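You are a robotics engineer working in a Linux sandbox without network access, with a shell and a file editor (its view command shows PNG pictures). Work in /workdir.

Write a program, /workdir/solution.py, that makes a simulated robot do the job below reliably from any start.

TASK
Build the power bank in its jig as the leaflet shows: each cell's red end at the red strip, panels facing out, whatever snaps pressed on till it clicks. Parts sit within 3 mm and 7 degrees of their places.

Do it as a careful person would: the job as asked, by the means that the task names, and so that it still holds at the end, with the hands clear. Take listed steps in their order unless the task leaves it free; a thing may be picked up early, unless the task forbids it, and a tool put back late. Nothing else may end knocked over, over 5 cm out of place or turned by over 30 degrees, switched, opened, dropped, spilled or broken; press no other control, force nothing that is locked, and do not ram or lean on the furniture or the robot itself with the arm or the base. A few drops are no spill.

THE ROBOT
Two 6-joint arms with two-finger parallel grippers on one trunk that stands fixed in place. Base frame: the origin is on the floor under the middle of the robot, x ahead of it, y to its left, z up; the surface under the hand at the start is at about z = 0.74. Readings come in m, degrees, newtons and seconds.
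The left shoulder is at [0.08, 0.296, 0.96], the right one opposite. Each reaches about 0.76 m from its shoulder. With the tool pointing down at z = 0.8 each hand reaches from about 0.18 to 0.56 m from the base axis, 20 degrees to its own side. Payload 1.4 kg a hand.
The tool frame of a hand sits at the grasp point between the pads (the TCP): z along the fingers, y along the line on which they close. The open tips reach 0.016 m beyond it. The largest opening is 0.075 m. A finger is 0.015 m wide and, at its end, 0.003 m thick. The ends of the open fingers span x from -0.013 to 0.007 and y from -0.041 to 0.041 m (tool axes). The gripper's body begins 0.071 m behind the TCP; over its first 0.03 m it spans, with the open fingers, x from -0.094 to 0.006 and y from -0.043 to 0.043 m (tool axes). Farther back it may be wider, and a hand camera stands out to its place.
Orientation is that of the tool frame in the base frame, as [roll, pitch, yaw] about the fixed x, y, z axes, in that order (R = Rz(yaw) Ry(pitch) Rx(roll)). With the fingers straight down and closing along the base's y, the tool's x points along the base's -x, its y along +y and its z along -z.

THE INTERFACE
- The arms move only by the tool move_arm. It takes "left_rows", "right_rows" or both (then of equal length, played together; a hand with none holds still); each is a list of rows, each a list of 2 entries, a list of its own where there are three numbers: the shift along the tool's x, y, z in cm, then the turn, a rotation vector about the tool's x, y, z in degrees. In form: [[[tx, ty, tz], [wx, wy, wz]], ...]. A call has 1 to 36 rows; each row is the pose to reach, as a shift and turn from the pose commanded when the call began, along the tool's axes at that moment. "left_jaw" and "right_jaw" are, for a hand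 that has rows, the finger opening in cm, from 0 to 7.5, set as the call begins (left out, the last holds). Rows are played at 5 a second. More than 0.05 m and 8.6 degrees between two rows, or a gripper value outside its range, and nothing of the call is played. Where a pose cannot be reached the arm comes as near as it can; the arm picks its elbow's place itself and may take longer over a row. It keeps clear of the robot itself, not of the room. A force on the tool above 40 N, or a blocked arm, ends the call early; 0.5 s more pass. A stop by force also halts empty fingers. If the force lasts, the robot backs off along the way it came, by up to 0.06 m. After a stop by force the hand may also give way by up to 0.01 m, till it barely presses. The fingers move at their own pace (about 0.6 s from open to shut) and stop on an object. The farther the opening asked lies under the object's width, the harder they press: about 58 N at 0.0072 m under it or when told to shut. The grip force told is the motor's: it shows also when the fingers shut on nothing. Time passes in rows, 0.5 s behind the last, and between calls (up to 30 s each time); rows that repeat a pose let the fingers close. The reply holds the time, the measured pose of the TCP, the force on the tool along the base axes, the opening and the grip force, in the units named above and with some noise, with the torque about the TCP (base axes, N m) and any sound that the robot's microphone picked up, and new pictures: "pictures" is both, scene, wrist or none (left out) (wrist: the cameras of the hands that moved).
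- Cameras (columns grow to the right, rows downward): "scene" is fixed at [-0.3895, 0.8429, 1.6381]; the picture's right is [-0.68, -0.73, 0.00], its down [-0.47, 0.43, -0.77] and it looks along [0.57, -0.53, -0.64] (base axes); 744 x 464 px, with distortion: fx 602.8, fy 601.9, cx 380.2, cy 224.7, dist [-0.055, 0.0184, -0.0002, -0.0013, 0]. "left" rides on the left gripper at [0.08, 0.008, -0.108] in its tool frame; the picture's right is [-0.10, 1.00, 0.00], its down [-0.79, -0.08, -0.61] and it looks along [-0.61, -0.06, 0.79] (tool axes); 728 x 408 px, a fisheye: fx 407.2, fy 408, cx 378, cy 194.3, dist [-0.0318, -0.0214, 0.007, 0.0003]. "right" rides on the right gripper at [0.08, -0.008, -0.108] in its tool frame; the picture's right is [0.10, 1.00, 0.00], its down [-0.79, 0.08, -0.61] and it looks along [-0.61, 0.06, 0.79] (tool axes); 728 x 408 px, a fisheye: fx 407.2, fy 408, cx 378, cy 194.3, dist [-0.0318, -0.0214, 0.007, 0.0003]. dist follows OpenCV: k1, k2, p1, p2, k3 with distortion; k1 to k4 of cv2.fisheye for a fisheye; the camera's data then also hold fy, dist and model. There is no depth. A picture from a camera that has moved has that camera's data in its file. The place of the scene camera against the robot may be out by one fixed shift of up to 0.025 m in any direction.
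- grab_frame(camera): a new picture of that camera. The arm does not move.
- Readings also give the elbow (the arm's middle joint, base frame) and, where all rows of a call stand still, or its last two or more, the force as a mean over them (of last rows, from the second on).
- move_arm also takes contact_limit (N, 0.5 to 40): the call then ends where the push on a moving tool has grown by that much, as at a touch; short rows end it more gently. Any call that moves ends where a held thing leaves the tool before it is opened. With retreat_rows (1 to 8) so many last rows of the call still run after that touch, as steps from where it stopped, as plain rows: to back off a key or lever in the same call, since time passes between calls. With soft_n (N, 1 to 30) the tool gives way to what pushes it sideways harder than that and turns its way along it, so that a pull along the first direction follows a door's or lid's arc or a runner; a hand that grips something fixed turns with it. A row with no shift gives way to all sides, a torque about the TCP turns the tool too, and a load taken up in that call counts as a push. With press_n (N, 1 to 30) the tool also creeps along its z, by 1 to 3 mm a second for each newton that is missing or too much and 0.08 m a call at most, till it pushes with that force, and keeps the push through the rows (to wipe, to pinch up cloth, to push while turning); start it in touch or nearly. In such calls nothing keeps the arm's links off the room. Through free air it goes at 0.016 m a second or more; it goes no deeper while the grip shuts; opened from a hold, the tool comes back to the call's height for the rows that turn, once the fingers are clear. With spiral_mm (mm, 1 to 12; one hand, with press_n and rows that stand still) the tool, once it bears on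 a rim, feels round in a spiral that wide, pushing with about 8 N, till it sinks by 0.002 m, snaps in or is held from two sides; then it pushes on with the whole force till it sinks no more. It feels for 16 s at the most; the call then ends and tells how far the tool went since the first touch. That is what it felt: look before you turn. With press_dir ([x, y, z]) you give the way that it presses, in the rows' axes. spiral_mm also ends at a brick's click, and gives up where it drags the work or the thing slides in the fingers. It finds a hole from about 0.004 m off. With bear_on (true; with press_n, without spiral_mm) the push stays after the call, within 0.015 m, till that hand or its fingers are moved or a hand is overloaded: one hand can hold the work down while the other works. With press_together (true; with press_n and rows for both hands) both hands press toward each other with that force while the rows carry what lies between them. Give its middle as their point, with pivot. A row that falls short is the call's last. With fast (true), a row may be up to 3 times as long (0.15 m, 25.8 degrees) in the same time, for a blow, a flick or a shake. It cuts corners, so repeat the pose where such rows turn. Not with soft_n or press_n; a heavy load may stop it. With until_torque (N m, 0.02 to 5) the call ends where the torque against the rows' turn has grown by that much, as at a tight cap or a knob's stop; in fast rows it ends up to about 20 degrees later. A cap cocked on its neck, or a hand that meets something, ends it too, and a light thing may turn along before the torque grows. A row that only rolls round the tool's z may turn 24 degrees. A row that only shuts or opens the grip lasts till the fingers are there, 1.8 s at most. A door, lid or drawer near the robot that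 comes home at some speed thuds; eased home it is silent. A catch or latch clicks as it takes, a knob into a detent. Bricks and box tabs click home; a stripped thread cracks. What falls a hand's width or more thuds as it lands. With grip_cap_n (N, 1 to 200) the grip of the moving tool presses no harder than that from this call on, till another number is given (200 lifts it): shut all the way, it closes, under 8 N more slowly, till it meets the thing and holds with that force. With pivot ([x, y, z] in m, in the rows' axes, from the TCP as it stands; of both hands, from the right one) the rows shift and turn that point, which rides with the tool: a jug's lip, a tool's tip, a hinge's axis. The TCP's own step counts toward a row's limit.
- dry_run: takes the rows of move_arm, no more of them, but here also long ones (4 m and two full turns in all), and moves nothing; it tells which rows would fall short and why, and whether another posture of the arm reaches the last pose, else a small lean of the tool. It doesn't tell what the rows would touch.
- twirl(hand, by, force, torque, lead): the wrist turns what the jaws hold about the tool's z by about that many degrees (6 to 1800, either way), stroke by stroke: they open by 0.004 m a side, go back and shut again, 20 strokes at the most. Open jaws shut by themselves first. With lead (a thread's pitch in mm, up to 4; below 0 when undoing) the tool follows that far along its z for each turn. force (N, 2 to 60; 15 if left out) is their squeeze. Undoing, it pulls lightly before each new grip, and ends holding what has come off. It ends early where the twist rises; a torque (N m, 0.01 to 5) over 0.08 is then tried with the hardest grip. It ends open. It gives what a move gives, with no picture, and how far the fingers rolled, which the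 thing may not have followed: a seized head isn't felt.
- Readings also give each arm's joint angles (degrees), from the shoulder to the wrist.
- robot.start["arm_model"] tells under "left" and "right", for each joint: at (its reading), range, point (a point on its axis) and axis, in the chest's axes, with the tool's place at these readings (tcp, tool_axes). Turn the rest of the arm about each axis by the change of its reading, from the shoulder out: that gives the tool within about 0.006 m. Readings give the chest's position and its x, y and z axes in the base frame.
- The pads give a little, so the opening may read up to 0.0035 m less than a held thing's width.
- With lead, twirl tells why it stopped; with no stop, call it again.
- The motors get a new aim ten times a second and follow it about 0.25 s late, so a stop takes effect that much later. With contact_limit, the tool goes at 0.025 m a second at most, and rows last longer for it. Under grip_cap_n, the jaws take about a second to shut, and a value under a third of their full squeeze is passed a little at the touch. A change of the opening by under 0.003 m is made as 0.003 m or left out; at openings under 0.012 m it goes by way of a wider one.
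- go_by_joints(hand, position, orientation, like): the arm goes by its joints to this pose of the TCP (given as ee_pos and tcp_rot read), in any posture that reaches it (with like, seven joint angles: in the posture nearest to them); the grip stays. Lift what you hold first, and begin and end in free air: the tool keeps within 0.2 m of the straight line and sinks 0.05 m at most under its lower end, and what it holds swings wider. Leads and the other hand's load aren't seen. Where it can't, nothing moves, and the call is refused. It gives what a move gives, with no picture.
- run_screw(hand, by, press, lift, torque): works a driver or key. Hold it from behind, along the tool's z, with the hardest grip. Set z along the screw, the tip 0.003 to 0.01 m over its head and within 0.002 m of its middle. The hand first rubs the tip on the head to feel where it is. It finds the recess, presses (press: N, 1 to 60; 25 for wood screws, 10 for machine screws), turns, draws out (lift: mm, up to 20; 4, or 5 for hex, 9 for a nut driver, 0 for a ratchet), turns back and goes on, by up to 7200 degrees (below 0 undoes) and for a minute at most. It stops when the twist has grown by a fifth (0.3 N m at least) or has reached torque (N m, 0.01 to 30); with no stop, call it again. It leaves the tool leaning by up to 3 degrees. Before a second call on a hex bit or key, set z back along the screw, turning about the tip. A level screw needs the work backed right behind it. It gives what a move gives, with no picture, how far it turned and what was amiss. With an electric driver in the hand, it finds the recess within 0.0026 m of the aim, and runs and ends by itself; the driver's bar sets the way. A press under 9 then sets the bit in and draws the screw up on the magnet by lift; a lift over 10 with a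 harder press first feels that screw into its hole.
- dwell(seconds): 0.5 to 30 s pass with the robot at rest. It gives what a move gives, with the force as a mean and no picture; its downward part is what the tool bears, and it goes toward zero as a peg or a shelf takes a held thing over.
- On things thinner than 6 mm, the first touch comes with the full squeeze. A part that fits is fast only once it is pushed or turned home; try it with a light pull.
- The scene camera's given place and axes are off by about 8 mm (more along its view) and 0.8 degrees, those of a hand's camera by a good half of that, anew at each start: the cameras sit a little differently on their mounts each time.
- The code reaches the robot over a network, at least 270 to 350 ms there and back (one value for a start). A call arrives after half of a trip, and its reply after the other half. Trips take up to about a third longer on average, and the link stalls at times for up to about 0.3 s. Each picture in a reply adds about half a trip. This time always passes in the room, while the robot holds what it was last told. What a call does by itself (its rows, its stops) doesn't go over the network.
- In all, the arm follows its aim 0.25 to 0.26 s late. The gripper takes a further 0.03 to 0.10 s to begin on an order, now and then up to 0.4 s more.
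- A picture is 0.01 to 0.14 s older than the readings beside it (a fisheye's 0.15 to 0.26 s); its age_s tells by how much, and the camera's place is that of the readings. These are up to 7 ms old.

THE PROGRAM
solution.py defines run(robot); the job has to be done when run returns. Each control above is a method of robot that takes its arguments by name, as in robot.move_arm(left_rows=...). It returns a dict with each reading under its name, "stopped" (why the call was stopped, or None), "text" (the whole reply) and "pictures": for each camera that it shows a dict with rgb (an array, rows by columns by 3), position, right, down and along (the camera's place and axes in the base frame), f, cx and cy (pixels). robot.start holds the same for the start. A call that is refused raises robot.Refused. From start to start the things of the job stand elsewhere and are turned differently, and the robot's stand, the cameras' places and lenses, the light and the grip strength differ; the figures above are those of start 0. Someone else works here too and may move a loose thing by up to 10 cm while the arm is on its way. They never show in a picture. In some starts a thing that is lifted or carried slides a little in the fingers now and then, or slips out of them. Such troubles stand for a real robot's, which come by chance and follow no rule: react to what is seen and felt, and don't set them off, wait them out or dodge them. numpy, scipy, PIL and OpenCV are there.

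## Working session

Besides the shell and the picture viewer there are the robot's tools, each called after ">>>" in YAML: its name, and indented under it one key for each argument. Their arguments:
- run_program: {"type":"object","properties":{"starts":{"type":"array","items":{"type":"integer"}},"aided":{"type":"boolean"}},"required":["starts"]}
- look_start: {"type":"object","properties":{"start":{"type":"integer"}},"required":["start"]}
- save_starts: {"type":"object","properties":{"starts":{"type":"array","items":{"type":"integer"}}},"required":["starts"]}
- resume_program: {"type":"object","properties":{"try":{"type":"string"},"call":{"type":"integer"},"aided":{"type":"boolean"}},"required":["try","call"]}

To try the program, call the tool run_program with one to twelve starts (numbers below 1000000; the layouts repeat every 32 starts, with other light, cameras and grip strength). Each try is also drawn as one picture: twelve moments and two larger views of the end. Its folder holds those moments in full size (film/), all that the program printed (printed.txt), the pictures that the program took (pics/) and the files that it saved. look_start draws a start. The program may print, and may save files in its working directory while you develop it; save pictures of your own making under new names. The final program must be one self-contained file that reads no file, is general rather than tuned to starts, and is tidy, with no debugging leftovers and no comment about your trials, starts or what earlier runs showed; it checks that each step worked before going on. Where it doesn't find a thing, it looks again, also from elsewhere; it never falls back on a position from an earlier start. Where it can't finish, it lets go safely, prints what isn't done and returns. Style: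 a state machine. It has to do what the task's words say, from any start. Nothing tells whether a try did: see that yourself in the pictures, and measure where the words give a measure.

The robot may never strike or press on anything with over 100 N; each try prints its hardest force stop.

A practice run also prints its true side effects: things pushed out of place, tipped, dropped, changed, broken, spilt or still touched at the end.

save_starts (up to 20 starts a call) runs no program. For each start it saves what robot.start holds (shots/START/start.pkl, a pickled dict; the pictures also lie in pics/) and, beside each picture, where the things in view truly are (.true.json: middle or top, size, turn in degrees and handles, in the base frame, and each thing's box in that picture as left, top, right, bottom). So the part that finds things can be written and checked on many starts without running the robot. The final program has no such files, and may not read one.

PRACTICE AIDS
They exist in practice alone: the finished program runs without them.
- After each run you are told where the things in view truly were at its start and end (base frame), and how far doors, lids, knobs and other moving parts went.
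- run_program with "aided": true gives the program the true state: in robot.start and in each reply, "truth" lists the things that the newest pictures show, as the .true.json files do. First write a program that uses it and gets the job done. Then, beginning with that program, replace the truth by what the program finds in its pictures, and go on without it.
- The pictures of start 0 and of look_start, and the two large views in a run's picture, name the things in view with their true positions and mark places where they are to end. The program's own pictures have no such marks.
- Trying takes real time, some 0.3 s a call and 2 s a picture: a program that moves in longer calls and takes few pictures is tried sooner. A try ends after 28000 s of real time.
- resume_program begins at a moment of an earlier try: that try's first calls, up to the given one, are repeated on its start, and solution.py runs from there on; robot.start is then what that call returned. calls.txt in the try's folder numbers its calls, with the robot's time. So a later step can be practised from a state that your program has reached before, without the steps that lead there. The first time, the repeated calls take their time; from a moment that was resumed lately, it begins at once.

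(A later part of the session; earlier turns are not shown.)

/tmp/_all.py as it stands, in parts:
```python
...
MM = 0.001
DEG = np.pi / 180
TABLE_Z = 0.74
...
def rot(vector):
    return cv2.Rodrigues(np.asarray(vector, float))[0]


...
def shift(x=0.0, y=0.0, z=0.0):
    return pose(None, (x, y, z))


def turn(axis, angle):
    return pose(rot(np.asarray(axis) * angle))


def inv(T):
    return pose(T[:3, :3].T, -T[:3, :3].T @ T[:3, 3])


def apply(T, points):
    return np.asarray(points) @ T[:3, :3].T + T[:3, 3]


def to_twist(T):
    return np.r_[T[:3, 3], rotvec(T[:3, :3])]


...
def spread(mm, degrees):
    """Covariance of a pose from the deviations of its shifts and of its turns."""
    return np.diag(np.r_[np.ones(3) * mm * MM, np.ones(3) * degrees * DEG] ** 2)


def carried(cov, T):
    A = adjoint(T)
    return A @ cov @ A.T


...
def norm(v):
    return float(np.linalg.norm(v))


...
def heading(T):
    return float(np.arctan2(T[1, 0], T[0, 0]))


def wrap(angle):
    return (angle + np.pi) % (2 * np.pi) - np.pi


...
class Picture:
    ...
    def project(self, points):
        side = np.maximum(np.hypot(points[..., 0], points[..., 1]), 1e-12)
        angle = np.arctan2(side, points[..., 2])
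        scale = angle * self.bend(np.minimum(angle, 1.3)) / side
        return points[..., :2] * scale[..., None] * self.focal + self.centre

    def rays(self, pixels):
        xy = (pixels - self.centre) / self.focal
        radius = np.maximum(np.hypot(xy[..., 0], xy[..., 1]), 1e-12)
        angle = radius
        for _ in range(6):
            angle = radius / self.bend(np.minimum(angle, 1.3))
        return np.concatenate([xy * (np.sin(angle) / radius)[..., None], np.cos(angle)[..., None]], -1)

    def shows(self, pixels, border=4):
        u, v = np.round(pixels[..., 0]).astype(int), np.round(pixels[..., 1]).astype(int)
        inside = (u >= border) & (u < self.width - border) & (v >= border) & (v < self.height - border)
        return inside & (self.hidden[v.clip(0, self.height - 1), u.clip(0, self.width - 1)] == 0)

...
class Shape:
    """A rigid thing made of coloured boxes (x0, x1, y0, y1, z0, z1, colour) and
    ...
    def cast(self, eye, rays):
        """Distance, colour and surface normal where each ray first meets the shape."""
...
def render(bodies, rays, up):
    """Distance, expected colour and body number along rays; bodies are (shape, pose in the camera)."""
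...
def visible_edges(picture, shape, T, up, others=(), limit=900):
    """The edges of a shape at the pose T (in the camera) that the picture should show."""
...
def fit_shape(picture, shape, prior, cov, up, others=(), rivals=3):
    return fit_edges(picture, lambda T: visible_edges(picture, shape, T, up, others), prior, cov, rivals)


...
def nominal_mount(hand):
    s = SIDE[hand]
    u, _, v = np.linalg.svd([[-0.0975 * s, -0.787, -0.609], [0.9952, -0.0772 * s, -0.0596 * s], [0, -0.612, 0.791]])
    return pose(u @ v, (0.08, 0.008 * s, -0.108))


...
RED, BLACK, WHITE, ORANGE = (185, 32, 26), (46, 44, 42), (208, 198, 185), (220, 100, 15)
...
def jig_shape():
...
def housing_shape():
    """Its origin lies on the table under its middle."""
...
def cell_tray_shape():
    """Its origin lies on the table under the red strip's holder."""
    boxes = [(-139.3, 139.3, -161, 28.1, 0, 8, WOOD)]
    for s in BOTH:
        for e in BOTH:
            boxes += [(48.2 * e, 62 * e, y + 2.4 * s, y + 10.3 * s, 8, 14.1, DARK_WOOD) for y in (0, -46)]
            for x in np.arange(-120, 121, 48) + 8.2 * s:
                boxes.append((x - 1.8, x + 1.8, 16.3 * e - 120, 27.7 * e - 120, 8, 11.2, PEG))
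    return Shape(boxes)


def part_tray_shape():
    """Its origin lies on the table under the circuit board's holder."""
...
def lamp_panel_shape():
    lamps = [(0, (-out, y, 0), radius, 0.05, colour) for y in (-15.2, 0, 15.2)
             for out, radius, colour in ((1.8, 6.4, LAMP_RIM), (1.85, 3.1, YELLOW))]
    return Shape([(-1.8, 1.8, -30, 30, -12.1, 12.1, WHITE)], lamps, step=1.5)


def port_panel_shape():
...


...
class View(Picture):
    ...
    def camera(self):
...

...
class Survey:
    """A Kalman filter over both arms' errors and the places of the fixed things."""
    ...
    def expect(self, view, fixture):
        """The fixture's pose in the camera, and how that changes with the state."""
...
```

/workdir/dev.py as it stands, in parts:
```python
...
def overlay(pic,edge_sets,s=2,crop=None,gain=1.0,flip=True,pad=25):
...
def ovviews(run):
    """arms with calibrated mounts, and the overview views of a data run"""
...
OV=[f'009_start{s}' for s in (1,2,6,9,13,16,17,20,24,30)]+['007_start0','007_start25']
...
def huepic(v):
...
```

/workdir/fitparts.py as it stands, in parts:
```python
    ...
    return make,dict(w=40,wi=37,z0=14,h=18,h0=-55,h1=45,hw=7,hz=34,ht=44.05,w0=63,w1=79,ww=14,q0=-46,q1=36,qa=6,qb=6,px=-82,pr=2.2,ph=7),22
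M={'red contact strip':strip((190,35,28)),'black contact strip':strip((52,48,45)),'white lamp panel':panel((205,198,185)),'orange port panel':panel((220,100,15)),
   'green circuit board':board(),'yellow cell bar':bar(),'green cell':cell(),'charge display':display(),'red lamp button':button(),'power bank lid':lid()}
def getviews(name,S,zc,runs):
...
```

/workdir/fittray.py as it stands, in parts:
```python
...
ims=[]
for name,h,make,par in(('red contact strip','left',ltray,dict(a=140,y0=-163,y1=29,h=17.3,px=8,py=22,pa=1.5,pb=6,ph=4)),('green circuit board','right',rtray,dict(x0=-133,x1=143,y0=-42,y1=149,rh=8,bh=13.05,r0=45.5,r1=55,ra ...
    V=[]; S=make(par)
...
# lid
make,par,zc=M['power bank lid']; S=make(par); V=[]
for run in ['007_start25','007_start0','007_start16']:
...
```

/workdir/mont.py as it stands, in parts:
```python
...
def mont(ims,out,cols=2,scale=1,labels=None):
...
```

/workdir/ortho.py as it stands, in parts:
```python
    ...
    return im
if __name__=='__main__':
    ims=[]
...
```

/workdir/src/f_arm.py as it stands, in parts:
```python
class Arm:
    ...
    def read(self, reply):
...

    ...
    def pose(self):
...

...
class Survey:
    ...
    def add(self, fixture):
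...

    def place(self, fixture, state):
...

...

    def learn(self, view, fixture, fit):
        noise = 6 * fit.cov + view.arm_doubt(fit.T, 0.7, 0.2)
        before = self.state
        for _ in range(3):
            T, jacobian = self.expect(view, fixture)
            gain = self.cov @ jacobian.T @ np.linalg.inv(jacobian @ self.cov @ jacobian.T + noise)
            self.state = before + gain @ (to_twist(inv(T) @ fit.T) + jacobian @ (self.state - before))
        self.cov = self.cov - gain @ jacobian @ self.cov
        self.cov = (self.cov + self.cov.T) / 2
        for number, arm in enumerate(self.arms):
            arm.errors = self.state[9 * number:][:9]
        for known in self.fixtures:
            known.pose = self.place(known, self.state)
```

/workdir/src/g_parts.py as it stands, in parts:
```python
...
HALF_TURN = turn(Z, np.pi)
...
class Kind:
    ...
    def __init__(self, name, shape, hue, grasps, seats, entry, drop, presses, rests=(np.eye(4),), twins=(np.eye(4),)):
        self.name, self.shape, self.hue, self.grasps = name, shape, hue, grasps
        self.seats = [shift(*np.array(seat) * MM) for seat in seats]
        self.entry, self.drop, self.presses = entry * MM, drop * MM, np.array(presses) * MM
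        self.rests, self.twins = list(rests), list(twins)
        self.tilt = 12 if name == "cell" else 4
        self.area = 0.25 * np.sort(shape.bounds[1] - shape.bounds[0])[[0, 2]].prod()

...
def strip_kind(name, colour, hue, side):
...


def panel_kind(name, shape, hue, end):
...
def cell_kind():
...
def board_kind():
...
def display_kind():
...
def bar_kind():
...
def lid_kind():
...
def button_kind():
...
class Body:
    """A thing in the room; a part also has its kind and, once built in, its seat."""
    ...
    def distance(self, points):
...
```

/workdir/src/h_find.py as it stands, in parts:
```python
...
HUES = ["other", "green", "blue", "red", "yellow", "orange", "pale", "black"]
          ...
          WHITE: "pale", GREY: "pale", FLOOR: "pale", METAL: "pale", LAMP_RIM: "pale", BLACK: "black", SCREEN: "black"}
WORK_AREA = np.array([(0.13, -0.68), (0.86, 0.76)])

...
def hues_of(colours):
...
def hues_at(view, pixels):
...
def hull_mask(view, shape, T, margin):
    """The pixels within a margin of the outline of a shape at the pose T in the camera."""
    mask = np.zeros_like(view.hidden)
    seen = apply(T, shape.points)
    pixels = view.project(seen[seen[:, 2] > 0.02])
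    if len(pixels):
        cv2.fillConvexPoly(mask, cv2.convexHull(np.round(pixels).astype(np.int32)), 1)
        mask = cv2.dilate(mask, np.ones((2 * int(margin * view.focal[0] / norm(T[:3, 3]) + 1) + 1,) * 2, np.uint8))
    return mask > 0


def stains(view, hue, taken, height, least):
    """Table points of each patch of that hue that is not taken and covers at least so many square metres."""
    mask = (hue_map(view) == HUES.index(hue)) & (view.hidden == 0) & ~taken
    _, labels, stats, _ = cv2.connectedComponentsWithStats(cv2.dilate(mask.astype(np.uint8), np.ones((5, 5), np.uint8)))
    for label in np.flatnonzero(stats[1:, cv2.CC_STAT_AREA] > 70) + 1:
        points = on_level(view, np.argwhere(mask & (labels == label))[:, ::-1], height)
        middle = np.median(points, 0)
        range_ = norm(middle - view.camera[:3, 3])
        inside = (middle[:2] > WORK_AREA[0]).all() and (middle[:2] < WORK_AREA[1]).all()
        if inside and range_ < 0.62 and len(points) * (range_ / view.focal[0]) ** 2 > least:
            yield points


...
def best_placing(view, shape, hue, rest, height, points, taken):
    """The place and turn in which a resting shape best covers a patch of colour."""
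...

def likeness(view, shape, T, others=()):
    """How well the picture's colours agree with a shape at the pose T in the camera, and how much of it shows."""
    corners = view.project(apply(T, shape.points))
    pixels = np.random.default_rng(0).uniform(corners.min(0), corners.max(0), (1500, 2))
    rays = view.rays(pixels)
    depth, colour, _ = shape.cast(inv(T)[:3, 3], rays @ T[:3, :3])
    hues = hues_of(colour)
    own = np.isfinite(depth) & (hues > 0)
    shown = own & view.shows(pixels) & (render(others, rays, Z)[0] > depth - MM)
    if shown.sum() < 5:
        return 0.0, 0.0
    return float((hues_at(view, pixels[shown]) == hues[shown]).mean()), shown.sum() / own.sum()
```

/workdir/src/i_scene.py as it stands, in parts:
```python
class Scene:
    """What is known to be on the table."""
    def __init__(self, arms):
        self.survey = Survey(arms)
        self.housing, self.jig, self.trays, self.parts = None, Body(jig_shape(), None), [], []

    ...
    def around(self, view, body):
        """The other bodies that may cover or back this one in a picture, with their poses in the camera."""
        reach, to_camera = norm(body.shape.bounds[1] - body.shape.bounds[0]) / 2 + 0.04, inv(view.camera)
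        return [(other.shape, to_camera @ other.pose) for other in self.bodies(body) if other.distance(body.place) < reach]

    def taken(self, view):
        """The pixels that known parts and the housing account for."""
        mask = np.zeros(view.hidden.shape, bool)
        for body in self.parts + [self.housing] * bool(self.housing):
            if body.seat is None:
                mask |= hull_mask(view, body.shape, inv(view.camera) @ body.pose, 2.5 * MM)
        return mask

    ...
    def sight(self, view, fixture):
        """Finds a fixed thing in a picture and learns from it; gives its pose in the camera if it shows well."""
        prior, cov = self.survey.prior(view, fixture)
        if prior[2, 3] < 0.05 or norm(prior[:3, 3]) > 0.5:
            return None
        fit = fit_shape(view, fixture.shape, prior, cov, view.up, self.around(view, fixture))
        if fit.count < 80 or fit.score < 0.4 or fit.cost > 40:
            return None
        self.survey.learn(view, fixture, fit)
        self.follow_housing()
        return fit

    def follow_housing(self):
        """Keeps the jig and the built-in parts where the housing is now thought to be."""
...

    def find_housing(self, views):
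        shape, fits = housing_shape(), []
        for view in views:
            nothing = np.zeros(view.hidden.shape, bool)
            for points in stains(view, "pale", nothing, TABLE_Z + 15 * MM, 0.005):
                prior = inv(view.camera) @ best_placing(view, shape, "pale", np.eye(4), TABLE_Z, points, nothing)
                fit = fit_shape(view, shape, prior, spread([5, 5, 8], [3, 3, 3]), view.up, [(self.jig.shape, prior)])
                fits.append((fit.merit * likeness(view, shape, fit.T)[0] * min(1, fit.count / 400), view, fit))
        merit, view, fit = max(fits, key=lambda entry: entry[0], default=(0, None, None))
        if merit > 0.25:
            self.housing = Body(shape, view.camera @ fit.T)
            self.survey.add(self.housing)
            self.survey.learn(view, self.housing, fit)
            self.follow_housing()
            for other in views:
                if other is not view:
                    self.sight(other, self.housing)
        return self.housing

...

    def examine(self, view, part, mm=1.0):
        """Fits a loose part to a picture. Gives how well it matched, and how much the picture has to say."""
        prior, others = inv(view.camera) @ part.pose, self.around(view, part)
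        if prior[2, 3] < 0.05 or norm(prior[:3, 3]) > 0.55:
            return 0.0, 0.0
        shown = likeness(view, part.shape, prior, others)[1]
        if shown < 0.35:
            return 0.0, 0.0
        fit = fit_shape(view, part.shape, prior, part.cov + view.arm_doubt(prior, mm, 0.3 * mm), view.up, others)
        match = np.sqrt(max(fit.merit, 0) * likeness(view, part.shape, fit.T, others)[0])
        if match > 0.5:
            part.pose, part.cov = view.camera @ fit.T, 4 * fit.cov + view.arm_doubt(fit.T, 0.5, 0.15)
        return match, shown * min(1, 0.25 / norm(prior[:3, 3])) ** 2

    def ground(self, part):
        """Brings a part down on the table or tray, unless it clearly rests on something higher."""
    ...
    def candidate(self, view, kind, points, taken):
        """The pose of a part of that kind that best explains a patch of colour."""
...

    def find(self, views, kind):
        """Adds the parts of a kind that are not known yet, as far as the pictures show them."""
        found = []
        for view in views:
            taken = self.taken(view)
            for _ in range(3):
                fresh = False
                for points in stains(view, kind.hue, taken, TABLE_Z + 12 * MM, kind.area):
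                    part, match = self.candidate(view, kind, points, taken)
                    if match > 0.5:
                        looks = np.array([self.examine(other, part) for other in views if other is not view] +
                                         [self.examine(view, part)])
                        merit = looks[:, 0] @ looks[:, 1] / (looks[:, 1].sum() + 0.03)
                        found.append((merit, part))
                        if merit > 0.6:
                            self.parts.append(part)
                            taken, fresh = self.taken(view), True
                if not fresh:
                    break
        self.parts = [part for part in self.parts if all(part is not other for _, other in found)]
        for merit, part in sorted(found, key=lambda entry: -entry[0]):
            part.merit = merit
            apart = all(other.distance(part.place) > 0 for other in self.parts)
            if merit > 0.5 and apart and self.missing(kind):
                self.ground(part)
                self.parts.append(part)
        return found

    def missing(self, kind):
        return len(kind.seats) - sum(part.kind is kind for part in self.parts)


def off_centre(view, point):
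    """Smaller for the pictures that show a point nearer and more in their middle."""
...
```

View /workdir/v/a.png

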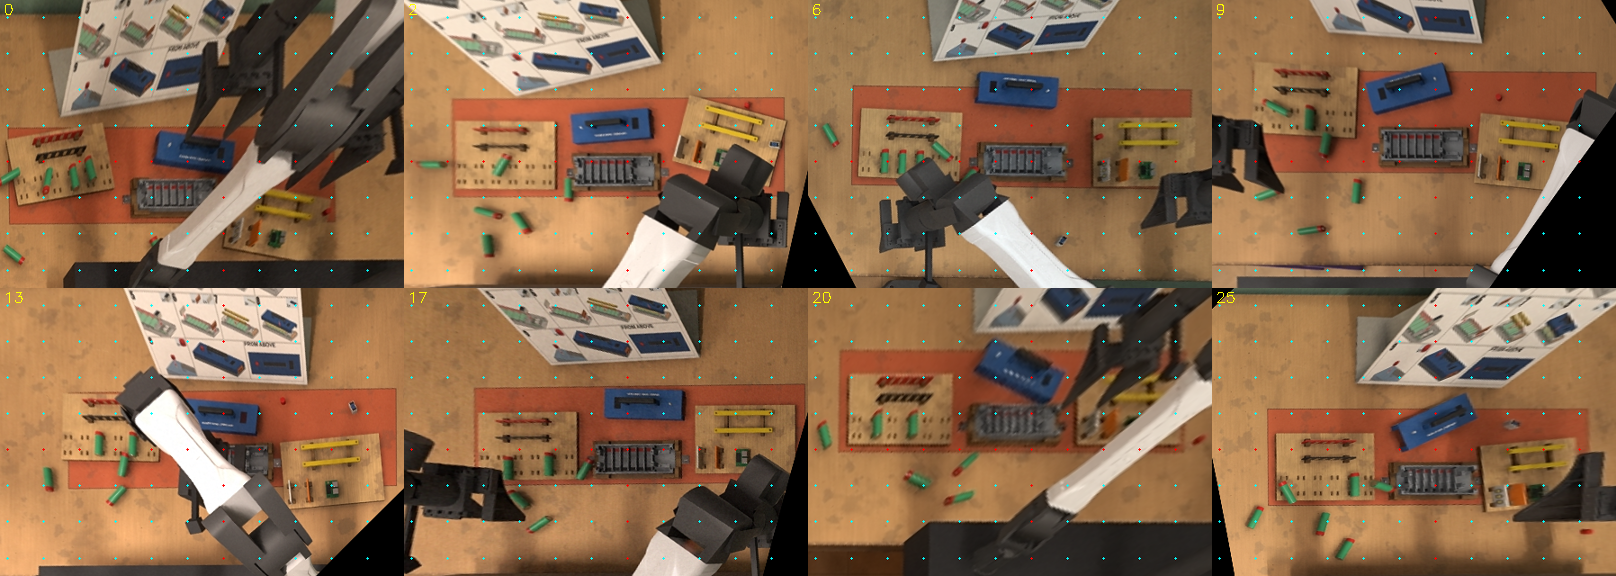

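```bash
cd /workdir; python3 - <<'E'
s=open('src/h_find.py').read()
s=s[:s.index('def likeness(')]+'''def painted(view, shape, T, pixels):
    """The hue that a shape at the pose T in the camera gives each pixel, and its distance there."""
    depth, colour, _ = shape.cast(inv(T)[:3, 3], view.rays(pixels) @ T[:3, :3])
    return hues_of(colour), depth


def pixels_over(view, shape, T, margin=0):
    corners = view.project(apply(T, shape.points))
    return np.random.default_rng(0).uniform(corners.min(0) - margin, corners.max(0) + margin, (2000, 2))


def likeness(view, shape, T, others=()):
    """How well the picture's colours agree with a shape at the pose T in the camera, and how much of it shows."""
    pixels = pixels_over(view, shape, T, 6)
    hues, depth = painted(view, shape, T, pixels)
    behind = render(others, view.rays(pixels), Z)[0]
    shown = (hues > 0) & view.shows(pixels) & (behind > depth - MM)
    if shown.sum() < 5:
        return 0.0, 0.0
    found = hues_at(view, pixels)
    beside = found[np.isinf(depth) & np.isinf(behind) & view.shows(pixels)]
    clutter = np.isin(beside, [np.bincount(hues[shown]).argmax(), HUES.index("pale")]).sum() / (len(beside) + 20)
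    return (found[shown] == hues[shown]).mean() * min(1, 1.25 - clutter) ** 2, shown.sum() / (hues > 0).sum()


def contest(view, kind, T, rival):
    """From 1 to -1: how far the marks on a part speak for its pose T in the camera rather than the rival pose."""
    pixels = pixels_over(view, kind.shape, T)
    (first, near), (second, far) = painted(view, kind.shape, T, pixels), painted(view, kind.shape, rival, pixels)
    main = HUES.index(kind.hue)
    telling = ((first == main) != (second == main)) & np.isfinite(near + far) & view.shows(pixels)
    votes = (hues_at(view, pixels[telling]) == main) == (first[telling] == main)
    area = np.ptp(pixels, axis=0).prod() / len(pixels)
    return (2 * votes.sum() - len(votes)) / (len(votes) + 60 / area)
'''
s=s.replace("2 * int(margin * view.focal[0] / norm(T[:3, 3]) + 1) + 1","2 * int(margin * view.focal[0] / norm(T[:3, 3]) + 3) + 1")
s=s.replace('''def stains(view, hue, taken, height, least):
    """Table points of each patch of that hue that is not taken and covers at least so many square metres."""''','''def stains(view, hue, taken, height, least, most=1.0):
    """Table points of each patch of that hue that is not taken and whose area lies between the limits."""''')
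s=s.replace('''        if inside and range_ < 0.62 and len(points) * (range_ / view.focal[0]) ** 2 > least:''','''        if inside and range_ < 0.7 and least < len(points) * (range_ / view.focal[0]) ** 2 < most:''')
s=s.replace("WORK_AREA = np.array([(0.13, -0.68), (0.86, 0.76)])","WORK_AREA = np.array([(0.13, -0.68), (1.2, 0.76)])")
open('src/h_find.py','w').write(s)

s=open('src/i_scene.py').read()
a=s.index('    def find_housing('); b=s.index('    def examine(')
s=s[:a]+'''    def adopt(self, fixture, views, fits):
        """Takes a fixed thing into the survey, from fits (merit, view, fit) and then from the other pictures."""
        fits = sorted(fits, key=lambda entry: -entry[0])
        fixture.pose, used = fits[0][1].camera @ fits[0][2].T, []
        self.survey.add(fixture)
        for merit, view, fit in fits:
            if merit > 0.6 * fits[0][0] and view not in used and self.survey.surprise(view, fixture, fit) < 30:
                self.survey.learn(view, fixture, fit)
                self.follow_housing()
                used.append(view)
        for view in sorted(views, key=lambda view: off_centre(view, fixture.place)):
            if view not in used:
                self.sight(view, fixture)

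    def find_housing(self, views):
        shape, fits = housing_shape(), []
        for view in views:
            nothing = np.zeros(view.hidden.shape, bool)
            for points in stains(view, "pale", nothing, TABLE_Z + 15 * MM, 0.003, 0.03):
                prior = inv(view.camera) @ best_placing(view, shape, "pale", np.eye(4), TABLE_Z, points, nothing)
                fit = fit_shape(view, shape, prior, spread([5, 5, 10], 3), view.up, [(self.jig.shape, prior)])
                fits.append((fit.merit * likeness(view, shape, fit.T)[0] * min(1, fit.count / 400), view, fit))
        if any(merit > 0.3 for merit, _, _ in fits):
            self.housing = Body(shape, None)
            self.adopt(self.housing, views, fits)

    def find_leaflet(self, views):
        """The leaflet's stand is the large pale thing behind the housing; all behind its foot is kept clear of."""
        frame, feet = self.housing.pose, []
        for view in views:
            for points in stains(view, "pale", self.taken(view), TABLE_Z, 0.006):
                local = apply(inv(frame), points)
                foot = np.percentile(local[:, 1], 0.5)
                if 0.12 < foot < 0.4:
                    feet.append(foot)
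        if feet:
            lean = shift(y=np.percentile(feet, 25) - 5 * MM) @ turn(X, -10 * DEG)
            self.leaflet = Body(Shape([(-330, 330, 0, 300, -10, 300, WHITE)], step=50), frame @ lean)

    def find_tray(self, views, shape, holders):
        """Looks for a tray under the parts that stand in its holders: (kind, x, y) in millimetres."""
        fits = []
        for kind, x, y in holders:
            for part in [part for part in self.parts if part.kind is kind and part.seat is None]:
                view = min(views, key=lambda view: off_centre(view, part.place))
                for twin in kind.twins:
                    level = pose(rot(Z * heading(part.pose @ twin)), (*part.place[:2], TABLE_Z))
                    tray = Body(shape, level @ shift(-x * MM, -y * MM))
                    cov = carried(spread([3, 3, 5], 2), shift(x * MM, y * MM))
                    fit = fit_shape(view, shape, inv(view.camera) @ tray.pose, cov, view.up, self.around(view, tray), 1)
                    fits.append((fit.merit * min(1, fit.count / 200), view, fit))
        best = max(fits, key=lambda entry: entry[0], default=(0,))
        if best[0] > 0.3:
            self.trays.append(Body(shape, None))
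            self.adopt(self.trays[-1], views, [best])
            return self.trays[-1]

'''+s[b:]
a=s.index('    def find(self'); b=s.index('    def missing(')
s=s[:a]+'''    def confirm(self, views, part):
        """Fits a part to the pictures that should show it best; gives how well they bear it out."""
        nearest = sorted(views, key=lambda view: -off_centre(view, part.place))[-4:]
        looks = np.array([self.examine(view, part, 2.5) for view in nearest[-1:] + nearest])[1:]
        if part.kind.reversible:
            votes = [contest(view, part.kind, inv(view.camera) @ part.pose, inv(view.camera) @ part.pose @ HALF_TURN)
                     for view, (match, _) in zip(nearest, looks) if match > 0.45]
            if sum(votes) < -0.25:
                part.pose, part.cov = part.pose @ HALF_TURN, carried(part.cov, HALF_TURN)
        return looks[:, 0] @ looks[:, 1] / (looks[:, 1].sum() + 0.02)

    def find(self, views, kind, guesses=()):
        """Adds the parts of a kind that are not known yet, as far as the pictures show them."""
        found = [Body(kind.shape, T, kind, spread(2, 1.5)) for T in guesses]
        merits = [self.confirm(views, part) for part in found]
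        for view in views * 2:
            if sum(merit > 0.55 for merit in merits) >= self.missing(kind) + (not guesses):
                break
            taken = self.taken(view, [part for part, merit in zip(found, merits) if merit > 0.45])
            for points in stains(view, kind.hue, taken, TABLE_Z + 12 * MM, kind.area, 60 * kind.area):
                mark = (view, kind, tuple(points.mean(0).round(2)))
                if mark in self.tried or self.leaflet and self.leaflet.distance(np.median(points, 0)) < 0:
                    continue
                self.tried.add(mark)
                part, match = self.candidate(view, kind, points, taken)
                if match > 0.45:
                    found.append(part)
                    merits.append(self.confirm(views, part))
        self.tried.clear()
        for merit, part in sorted(zip(merits, found), key=lambda entry: -entry[0]):
            apart = all(other.distance(part.place) > 0 for other in self.parts)
            if merit > 0.45 and apart and self.missing(kind):
                self.ground(part)
                self.parts.append(part)
        return list(zip(merits, found))

'''+s[b:]
s=s.replace("self.housing, self.jig, self.trays, self.parts = None, Body(jig_shape(), None), [], []","self.housing, self.jig, self.leaflet = None, Body(jig_shape(), None), None\n        self.trays, self.parts, self.tried = [], [], set()")
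s=s.replace('''    def taken(self, view):''','''    def taken(self, view, also=()):''').replace("for body in self.parts + [self.housing] * bool(self.housing):","for body in [self.housing, *self.parts, *also]:")
s=s.replace("if match > 0.5:\n            part.pose","if match > 0.45:\n            part.pose").replace("or norm(prior[:3, 3]) > 0.5:","or norm(prior[:3, 3]) > 0.58:").replace("norm(prior[:3, 3]) > 0.55","norm(prior[:3, 3]) > 0.65")
s=s.replace("if other.distance(body.place) < reach]","if other.pose is not None and other.distance(body.place) < reach]")
open('src/i_scene.py','w').write(s)

s=open('src/f_arm.py').read()
s=s.replace('''    def learn(self''','''    def surprise(self, view, fixture, fit):
        T, cov = self.prior(view, fixture)
        miss = to_twist(inv(T) @ fit.T)
        return miss @ np.linalg.solve(cov + 6 * fit.cov, miss)

    def learn(self''')
open('src/f_arm.py','w').write(s)
s=open('/workdir/src/g_parts.py').read()
s=s.replace('''        self.tilt = 12''','''        self.reversible = len(self.twins) == 1
        self.tilt = 12''')
open('/workdir/src/g_parts.py','w').write(s)
E
cat > tfind.py <<'E'
from dev import *
K=dict(lid=lid_kind(),bar=bar_kind(),cell=cell_kind(),red=strip_kind('red strip',RED,'red',1),black=strip_kind('black strip',BLACK,'black',-1),
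 port=panel_kind('port panel',port_panel_shape(),'orange',1),board=board_kind(),lamp=panel_kind('lamp panel',lamp_panel_shape(),'pale',-1),display=display_kind(),button=button_kind())
TN=dict(lid='power bank lid',bar='yellow cell bar',cell='green cell',red='red contact strip',black='black contact strip',port='orange port panel',board='green circuit board',lamp='white lamp panel',display='charge display',button='red lamp button')
def one(run,verbose=False):
    arms,V,tr=ovviews(run); S=Scene(arms.values()); t0=time.time()
    S.find_housing(V); S.find_leaflet(V); out=[]
    def find(k,g=()):
        t=time.time(); f=S.find(V,K[k],g); l=[]
        for m,p in sorted(f,key=lambda e:-e[0]):
            d=min([(norm(p.place-x['centre']),x['yaw']) for x in tr if x['name']==TN[k]] or [(9,0)])
            flip='F' if k in('lid','port','board','lamp') and abs(wrap(heading(p.pose)-d[1]*DEG))>.5 else ''
            l.append(f"{'+' if p in S.parts else '-'}{m*100:.0f}/{d[0]*1e3:.0f}{flip}")
        out.append(f'{k}({time.time()-t:.0f}s) '+' '.join(l)+(' MISSING' if S.missing(K[k]) else ''))
    for k in ['lid','bar','cell','red','black','port']: find(k)
    a=S.find_tray(V,cell_tray_shape(),[(K['red'],0,0),(K['black'],0,-46)])
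    b=S.find_tray(V,part_tray_shape(),[(K['bar'],5,75),(K['bar'],5,123),(K['port'],-65,0)])
    for k,tray,p in [('red',a,(0,0,17)),('black',a,(0,-46,17)),('port',b,(-65,0,20.3)),('board',b,(0,0,20.7)),('lamp',b,(-115,0,20.3))]:
        if S.missing(K[k]): find(k,[tray.pose@shift(*np.array(p)*MM)] if tray else [])
    for k in ['display','button']: find(k)
    h=S.housing
    print(f'{run} housing {h.place[:2].round(3)} {heading(h.pose)/DEG:.1f} leaf {S.leaflet and (S.leaflet.place[0]-h.place[0]).round(3)} trays {bool(a)+0}{bool(b)+0} {time.time()-t0:.0f}s |',' | '.join(out),flush=True)
    return S,V,tr
if __name__=='__main__':
    for r in sys.argv[1:]: one(OV[int(r)])
E
export OMP_NUM_THREADS=1 OPENBLAS_NUM_THREADS=1; python3 tfind.py 0 1 2 3 4 5 & python3 tfind.py 6 7 8 9 10 11; wait
```

```text
009_start17 housing [ 0.469 -0.002] -88.9 leaf None trays 11 26s | lid(1s) +67/6 | bar(2s) +57/7 +54/12 -52/29 | cell(2s) +76/11 +74/5 +69/11 +67/10 +61/5 +59/18 | red(1s) +59/11 | black(2s) +57/10 | port(3s) +52/14 | board(1s) +49/13 -31/548 | lamp(4s) +50/10 | display(2s) +53/8 | button(0s) +65/6
009_start1 housing [0.468 0.084] -90.4 leaf None trays 11 30s | lid(2s) +71/5 | bar(1s) +67/6 +65/5 | cell(3s) +75/4 +71/4 +70/4 +67/11 +67/13 +61/6 | red(2s) +60/10 | black(3s) +58/10 | port(2s) +52/7 | board(1s) +52/9 | lamp(6s) +46/10 -26/638F | display(3s) +48/7 | button(1s) +70/5
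009_start2 housing [0.468 0.043] -89.4 leaf 0.216 trays 11 26s | lid(1s) +66/4 | bar(1s) +53/5 +52/5 | cell(2s) +74/7 +74/7 +72/9 +72/7 +69/9 +69/6 | red(1s) +59/9 -59/10 -59/10 | black(2s) +58/8 | port(1s) +55/8 | board(0s) +50/9 | lamp(6s) -43/5 -43/5 -25/238F -9/35 MISSING | display(5s) +60/5 -39/588 | button(0s) +67/6
009_start6 housing [0.512 0.03 ] -91.0 leaf None trays 11 33s | lid(1s) +68/8 | bar(1s) +57/12 +52/13 | cell(2s) +66/13 +66/14 +65/11 +64/8 +63/6 +61/9 | red(2s) +55/8 -55/5 | black(2s) +57/7 -57/4 | port(3s) +46/13 -44/13F | board(1s) +50/16 | lamp(8s) +52/17F -34/592F | display(4s) +49/12 | button(1s) +66/20 -50/409
009_start9 housing [0.508 0.049] -88.9 leaf None trays 11 26s | lid(1s) +71/17 | bar(1s) +56/10 +53/25 | cell(3s) +74/21 +74/19 +73/18 +66/18 +63/20 +62/20 | red(2s) +52/20 -52/23 -52/23 | black(1s) +56/20 -56/21 | port(1s) +57/12F | board(0s) +50/12 | lamp(5s) +55/13 | display(4s) +54/9 | button(0s) +71/14
009_start13 housing [ 0.463 -0.02 ] -92.0 leaf None trays 11 42s | lid(1s) +57/24 | bar(2s) +62/19 +61/19 -50/29 -48/32 | cell(5s) +73/24 -64/24 +59/25 +59/25 +55/25 +54/17 +50/17 -43/27 -42/28 -39/11 -39/11 -38/26 -37/26 -37/14 -32/14 | red(2s) +57/27 | black(3s) +54/11 | port(2s) +57/19F | board(5s) +52/19 -39/801 -27/660 | lamp(9s) +53/16 | display(6s) +49/26 -31/264 | button(1s) +72/25 -58/550 -51/682
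009_start16 housing [ 0.422 -0.005] -89.7 leaf None trays 11 24s | lid(2s) +67/7 | bar(1s) +62/9 -62/9 +60/7 | cell(2s) +75/4 +72/9 +71/5 +71/10 +70/6 +62/12 | red(1s) +66/9 | black(3s) +56/8 -56/8 | port(2s) +51/11F | board(1s) +51/11 | lamp(0s) +55/6 | display(4s) +68/5 | button(1s) +72/5Traceback (most recent call last):
  File "/workdir/tfind.py", line 25, in <module>
    for r in sys.argv[1:]: one(OV[int(r)])
                           ~~~^^^^^^^^^^^^
  File "/workdir/tfind.py", line 7, in one
    S.find_housing(V); S.find_leaflet(V); out=[]
                       ~~~~~~~~~~~~~~^^^
  File "/tmp/_all.py", line 1083, in find_leaflet
    frame, feet = self.housing.pose, []
                  ^^^^^^^^^^^^^^^^^
AttributeError: 'NoneType' object has no attribute 'pose'
```

```bash
cd /workdir; cat > t.py <<'E'
from tfind import *
M=[]
o=Survey.learn
def learn(self,view,fx,fit):
    M.append((view,fx,fit,self.surprise(view,fx,fit))); o(self,view,fx,fit)
Survey.learn=learn
S,V,tr=one(OV[int(sys.argv[1])])
sv=S.survey
for view,fx,fit,su in M:
    T,_=sv.expect(view,fx)
    print(view.arm.hand[0],view.tag,sv.fixtures.index(fx),f's{fit.score:.2f} n{fit.count} r{norm(T[:3,3]):.2f} su{su:.0f}',(to_twist(inv(T)@fit.T)*np.r_[[1e3]*3,[1/DEG]*3]).round(1),(np.sqrt(np.diag(fit.cov))*np.r_[[1e3]*3,[1/DEG]*3]).round(2))
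for a in sv.arms: print((a.errors/DEG).round(2),(to_twist(inv(nominal_mount(a.hand))@a.mount)*np.r_[[1e3]*3,[1/DEG]*3]).round(1),round(a.mscore,2))
print((np.sqrt(np.diag(sv.cov))[:18]/DEG).round(2),sv.state[18])
E
export OMP_NUM_THREADS=1 OPENBLAS_NUM_THREADS=1; python3 t.py 4 & python3 - <<'E'
from tfind import *
arms,V,tr=ovviews(OV[7]); ims=[]
for v in V:
    if v.tag in('ov2','ov3'): ims+= [v.rgb[::-1,::-1,::-1],huepic(v)]
mont(ims,'v/a.png',4,0.55,None)
E
wait
```

```text
009_start13 housing [ 0.463 -0.02 ] -92.0 leaf None trays 11 47s | lid(2s) +57/24 | bar(2s) +62/19 +61/19 -50/29 -48/32 | cell(5s) +73/24 -64/24 +59/25 +59/25 +55/25 +54/17 +50/17 -43/27 -42/28 -39/11 -39/11 -38/26 -37/26 -37/14 -32/14 | red(1s) +57/27 | black(4s) +54/11 | port(2s) +57/19F | board(5s) +52/19 -39/801 -27/660 | lamp(8s) +53/16 | display(6s) +49/26 -31/264 | button(1s) +72/25 -58/550 -51/682
r ov2 0 s0.53 n846 r0.44 su1 [-0.4 -2.   2.  -0.8  0.1  0.1] [0.49 0.49 0.82 0.26 0.22 0.11]
r ov3 0 s0.56 n638 r0.35 su4 [-0.4  0.3  0.9 -0.6  0.5 -0. ] [0.36 0.35 0.48 0.21 0.15 0.12]
r ov0 0 s0.58 n457 r0.56 su7 [ 7.3 -9.2  6.9 -2.2  0.6  0.9] [1.82 2.01 2.26 0.5  0.58 0.47]
r ov1 0 s0.71 n452 r0.51 su1 [-0.2 -0.1  1.4  0.1  0.2  0.1] [0.9  0.73 1.   0.24 0.25 0.2 ]
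l ov1 0 s0.46 n228 r0.52 su3 [3.3 1.1 1.4 2.7 0.3 0.1] [4.13 2.67 4.05 0.8  0.54 0.45]
l ov4 1 s0.40 n900 r0.51 su21 [-5.  -0.4  0.9 -0.8  0.3  0.4] [0.47 0.42 0.51 0.12 0.15 0.1 ]
l ov3 1 s0.46 n707 r0.44 su10 [-0.9 -2.8 -2.3 -0.6 -0.1  0.3] [0.28 0.36 0.31 0.11 0.09 0.11]
l ov2 1 s0.54 n900 r0.52 su9 [ 2.3 -0.3  2.4 -0.2 -0.1 -0.1] [0.17 0.24 0.26 0.09 0.1  0.07]
l ov1 1 s0.76 n270 r0.57 su7 [ 2.3 -1.1 -2.  -0.1 -0.3 -0.1] [0.71 0.97 1.23 0.24 0.17 0.14]
r ov3 2 s0.61 n323 r0.29 su1 [-0.3 -1.1 -1.4  0.5  0.5  0.1] [0.25 0.36 0.9  0.47 0.13 0.13]
r ov0 2 s0.55 n900 r0.40 su2 [ 0.5 -1.2 -0.4 -0.3 -0.4  0. ] [0.14 0.15 0.28 0.11 0.13 0.06]
r ov2 2 s0.49 n689 r0.38 su1 [-0.8 -0.3 -0.4  0.   0.3  0.1] [0.09 0.17 0.43 0.14 0.13 0.06]
r ov4 2 s0.54 n824 r0.40 su3 [ 1.2 -1.   0.3 -0.6 -0.4  0.2] [0.17 0.18 0.32 0.11 0.1  0.08]
r ov1 2 s0.56 n430 r0.39 su0 [-0.1  0.2  0.7  0.3  0.2  0.1] [0.11 0.24 0.52 0.28 0.19 0.09]
l ov3 2 s0.64 n393 r0.55 su7 [-0.8  1.4 -1.  -0.3  0.  -0.3] [1.08 0.45 0.8  0.17 0.13 0.13]
[-2.24 -4.51  1.65 -5.98  0.04 -1.14  0.09  0.41  0.26] [-0.7  0.8 -6.4 -0.2  0.1  0.3] 0.73
[-2.09 -1.02 -0.01  2.85 -1.35  2.6   0.06  0.26  0.49] [ 5.   4.1 -5.9  0.2  0.3  0.2] 0.66
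[0.22 0.45 0.71 0.34 0.12 0.17 0.03 0.12 0.21 0.27 0.4  0.65 0.27 0.09 0.14 0.03 0.12 0.19] 0.7402835855732116
```

View /workdir/v/a.png

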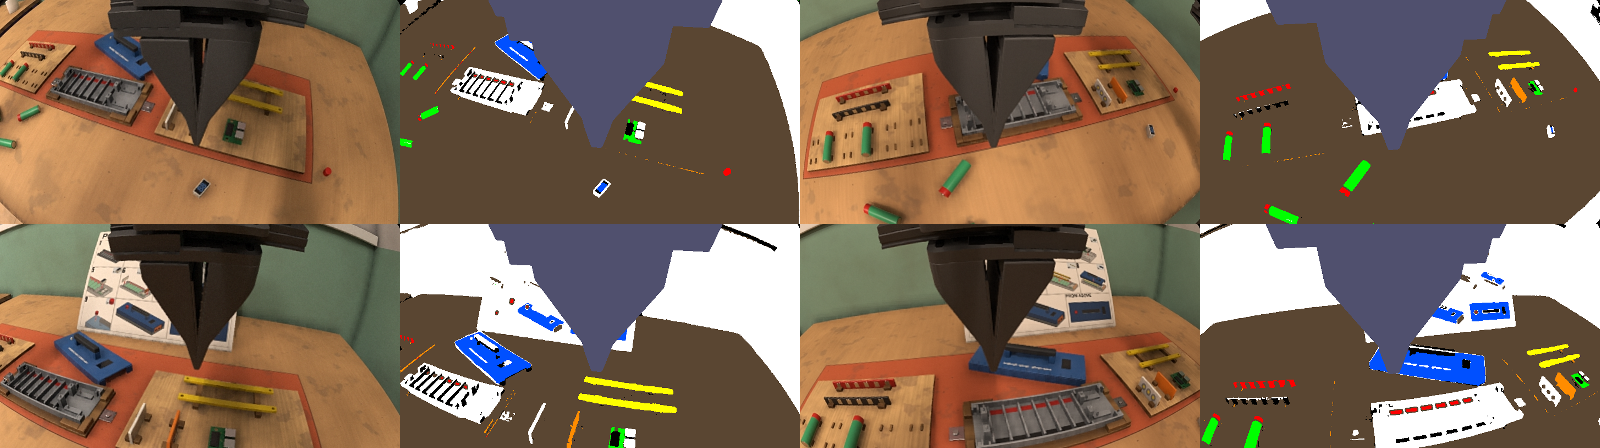

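```bash
cd /workdir; cat > t.py <<'E'
from tfind import *
ims=[]
for k in sys.argv[1:]:
    arms,V,tr=ovviews(OV[int(k)]); shape=housing_shape(); jig=jig_shape()
    for view in V:
        nothing = np.zeros(view.hidden.shape, bool)
        for points in stains(view, "pale", nothing, TABLE_Z + 15 * MM, 0.003, 0.03):
            W=best_placing(view, shape, "pale", np.eye(4), TABLE_Z, points, nothing)
            prior = inv(view.camera) @ W
            fit = fit_shape(view, shape, prior, spread([5, 5, 10], 3), view.up, [(jig, prior)])
            print(k,view.arm.hand[0],view.tag,W[:2,3].round(3),round(heading(W)/DEG),f'{fit.score:.2f} n{fit.count} c{fit.cost:.0f}',np.round(likeness(view, shape, fit.T),2),(view.camera@fit.T)[:3,3].round(3))
            if view.tag in('ov2','ov3'): ims.append(cv2.resize(overlay(view,[visible_edges(view,shape,prior,view.up),visible_edges(view,shape,fit.T,view.up)][1:],s=1.5,crop=True,pad=15),(390,200)))
mont(ims,'v/a.png',4,1,None)
E
export OMP_NUM_THREADS=1 OPENBLAS_NUM_THREADS=1; python3 t.py 4 7
```

```text
4 r ov0 [ 0.419 -0.024] -77 0.58 n457 c23 [0.78 0.62] [ 0.436 -0.019  0.731]
4 l ov0 [ 0.426 -0.032] 91 0.47 n213 c7 [0.64 0.7 ] [ 0.431 -0.027  0.727]
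4 r ov1 [0.514 0.103] -163 0.23 n88 c4 [0.51 0.51] [0.51  0.1   0.727]
4 r ov2 [ 0.459 -0.005] -91 0.53 n846 c3 [0.89 0.83] [ 0.46  -0.004  0.733]
4 l ov2 [0.422 0.024] 85 0.27 n900 c15 [0.76 0.84] [0.424 0.014 0.728]
4 r ov3 [ 0.454 -0.015] -74 0.56 n638 c24 [0.83 0.73] [ 0.461 -0.012  0.729]
4 l ov3 [0.431 0.045] 78 0.15 n100 c4 [0.5 0.4] [0.432 0.042 0.722]
4 r ov4 [ 0.432 -0.05 ] -90 0.36 n122 c8 [0.62 0.8 ] [ 0.433 -0.042  0.726]
4 l ov4 [ 0.436 -0.057] 89 0.52 n450 c3 [0.73 0.81] [ 0.435 -0.053  0.736]
7 l ov0 [0.483 0.098] -94 0.40 n320 c12 [0.8 0.8] [0.496 0.091 0.723]
7 r ov1 [ 0.421 -0.669] 7 0.05 n671 c3 [0.92 0.51] [ 0.423 -0.666  0.743]
7 r ov1 [ 0.09  -0.084] -54 0.03 n900 c3 [0.44 0.72] [ 0.088 -0.087  0.743]
7 l ov1 [ 0.151 -0.13 ] -82 0.01 n900 c3 [0.51 0.77] [ 0.15  -0.132  0.746]
7 r ov2 [0.486 0.086] -85 0.49 n900 c43 [0.76 0.81] [0.506 0.108 0.729]
7 l ov2 [0.502 0.092] -94 0.37 n313 c5 [0.95 0.43] [0.509 0.091 0.727]
7 l ov3 [0.506 0.099] -86 0.38 n197 c6 [0.94 0.8 ] [0.51  0.098 0.724]
7 l ov4 [0.49  0.122] 86 0.38 n302 c3 [0.75 0.81] [0.49  0.121 0.729]
```

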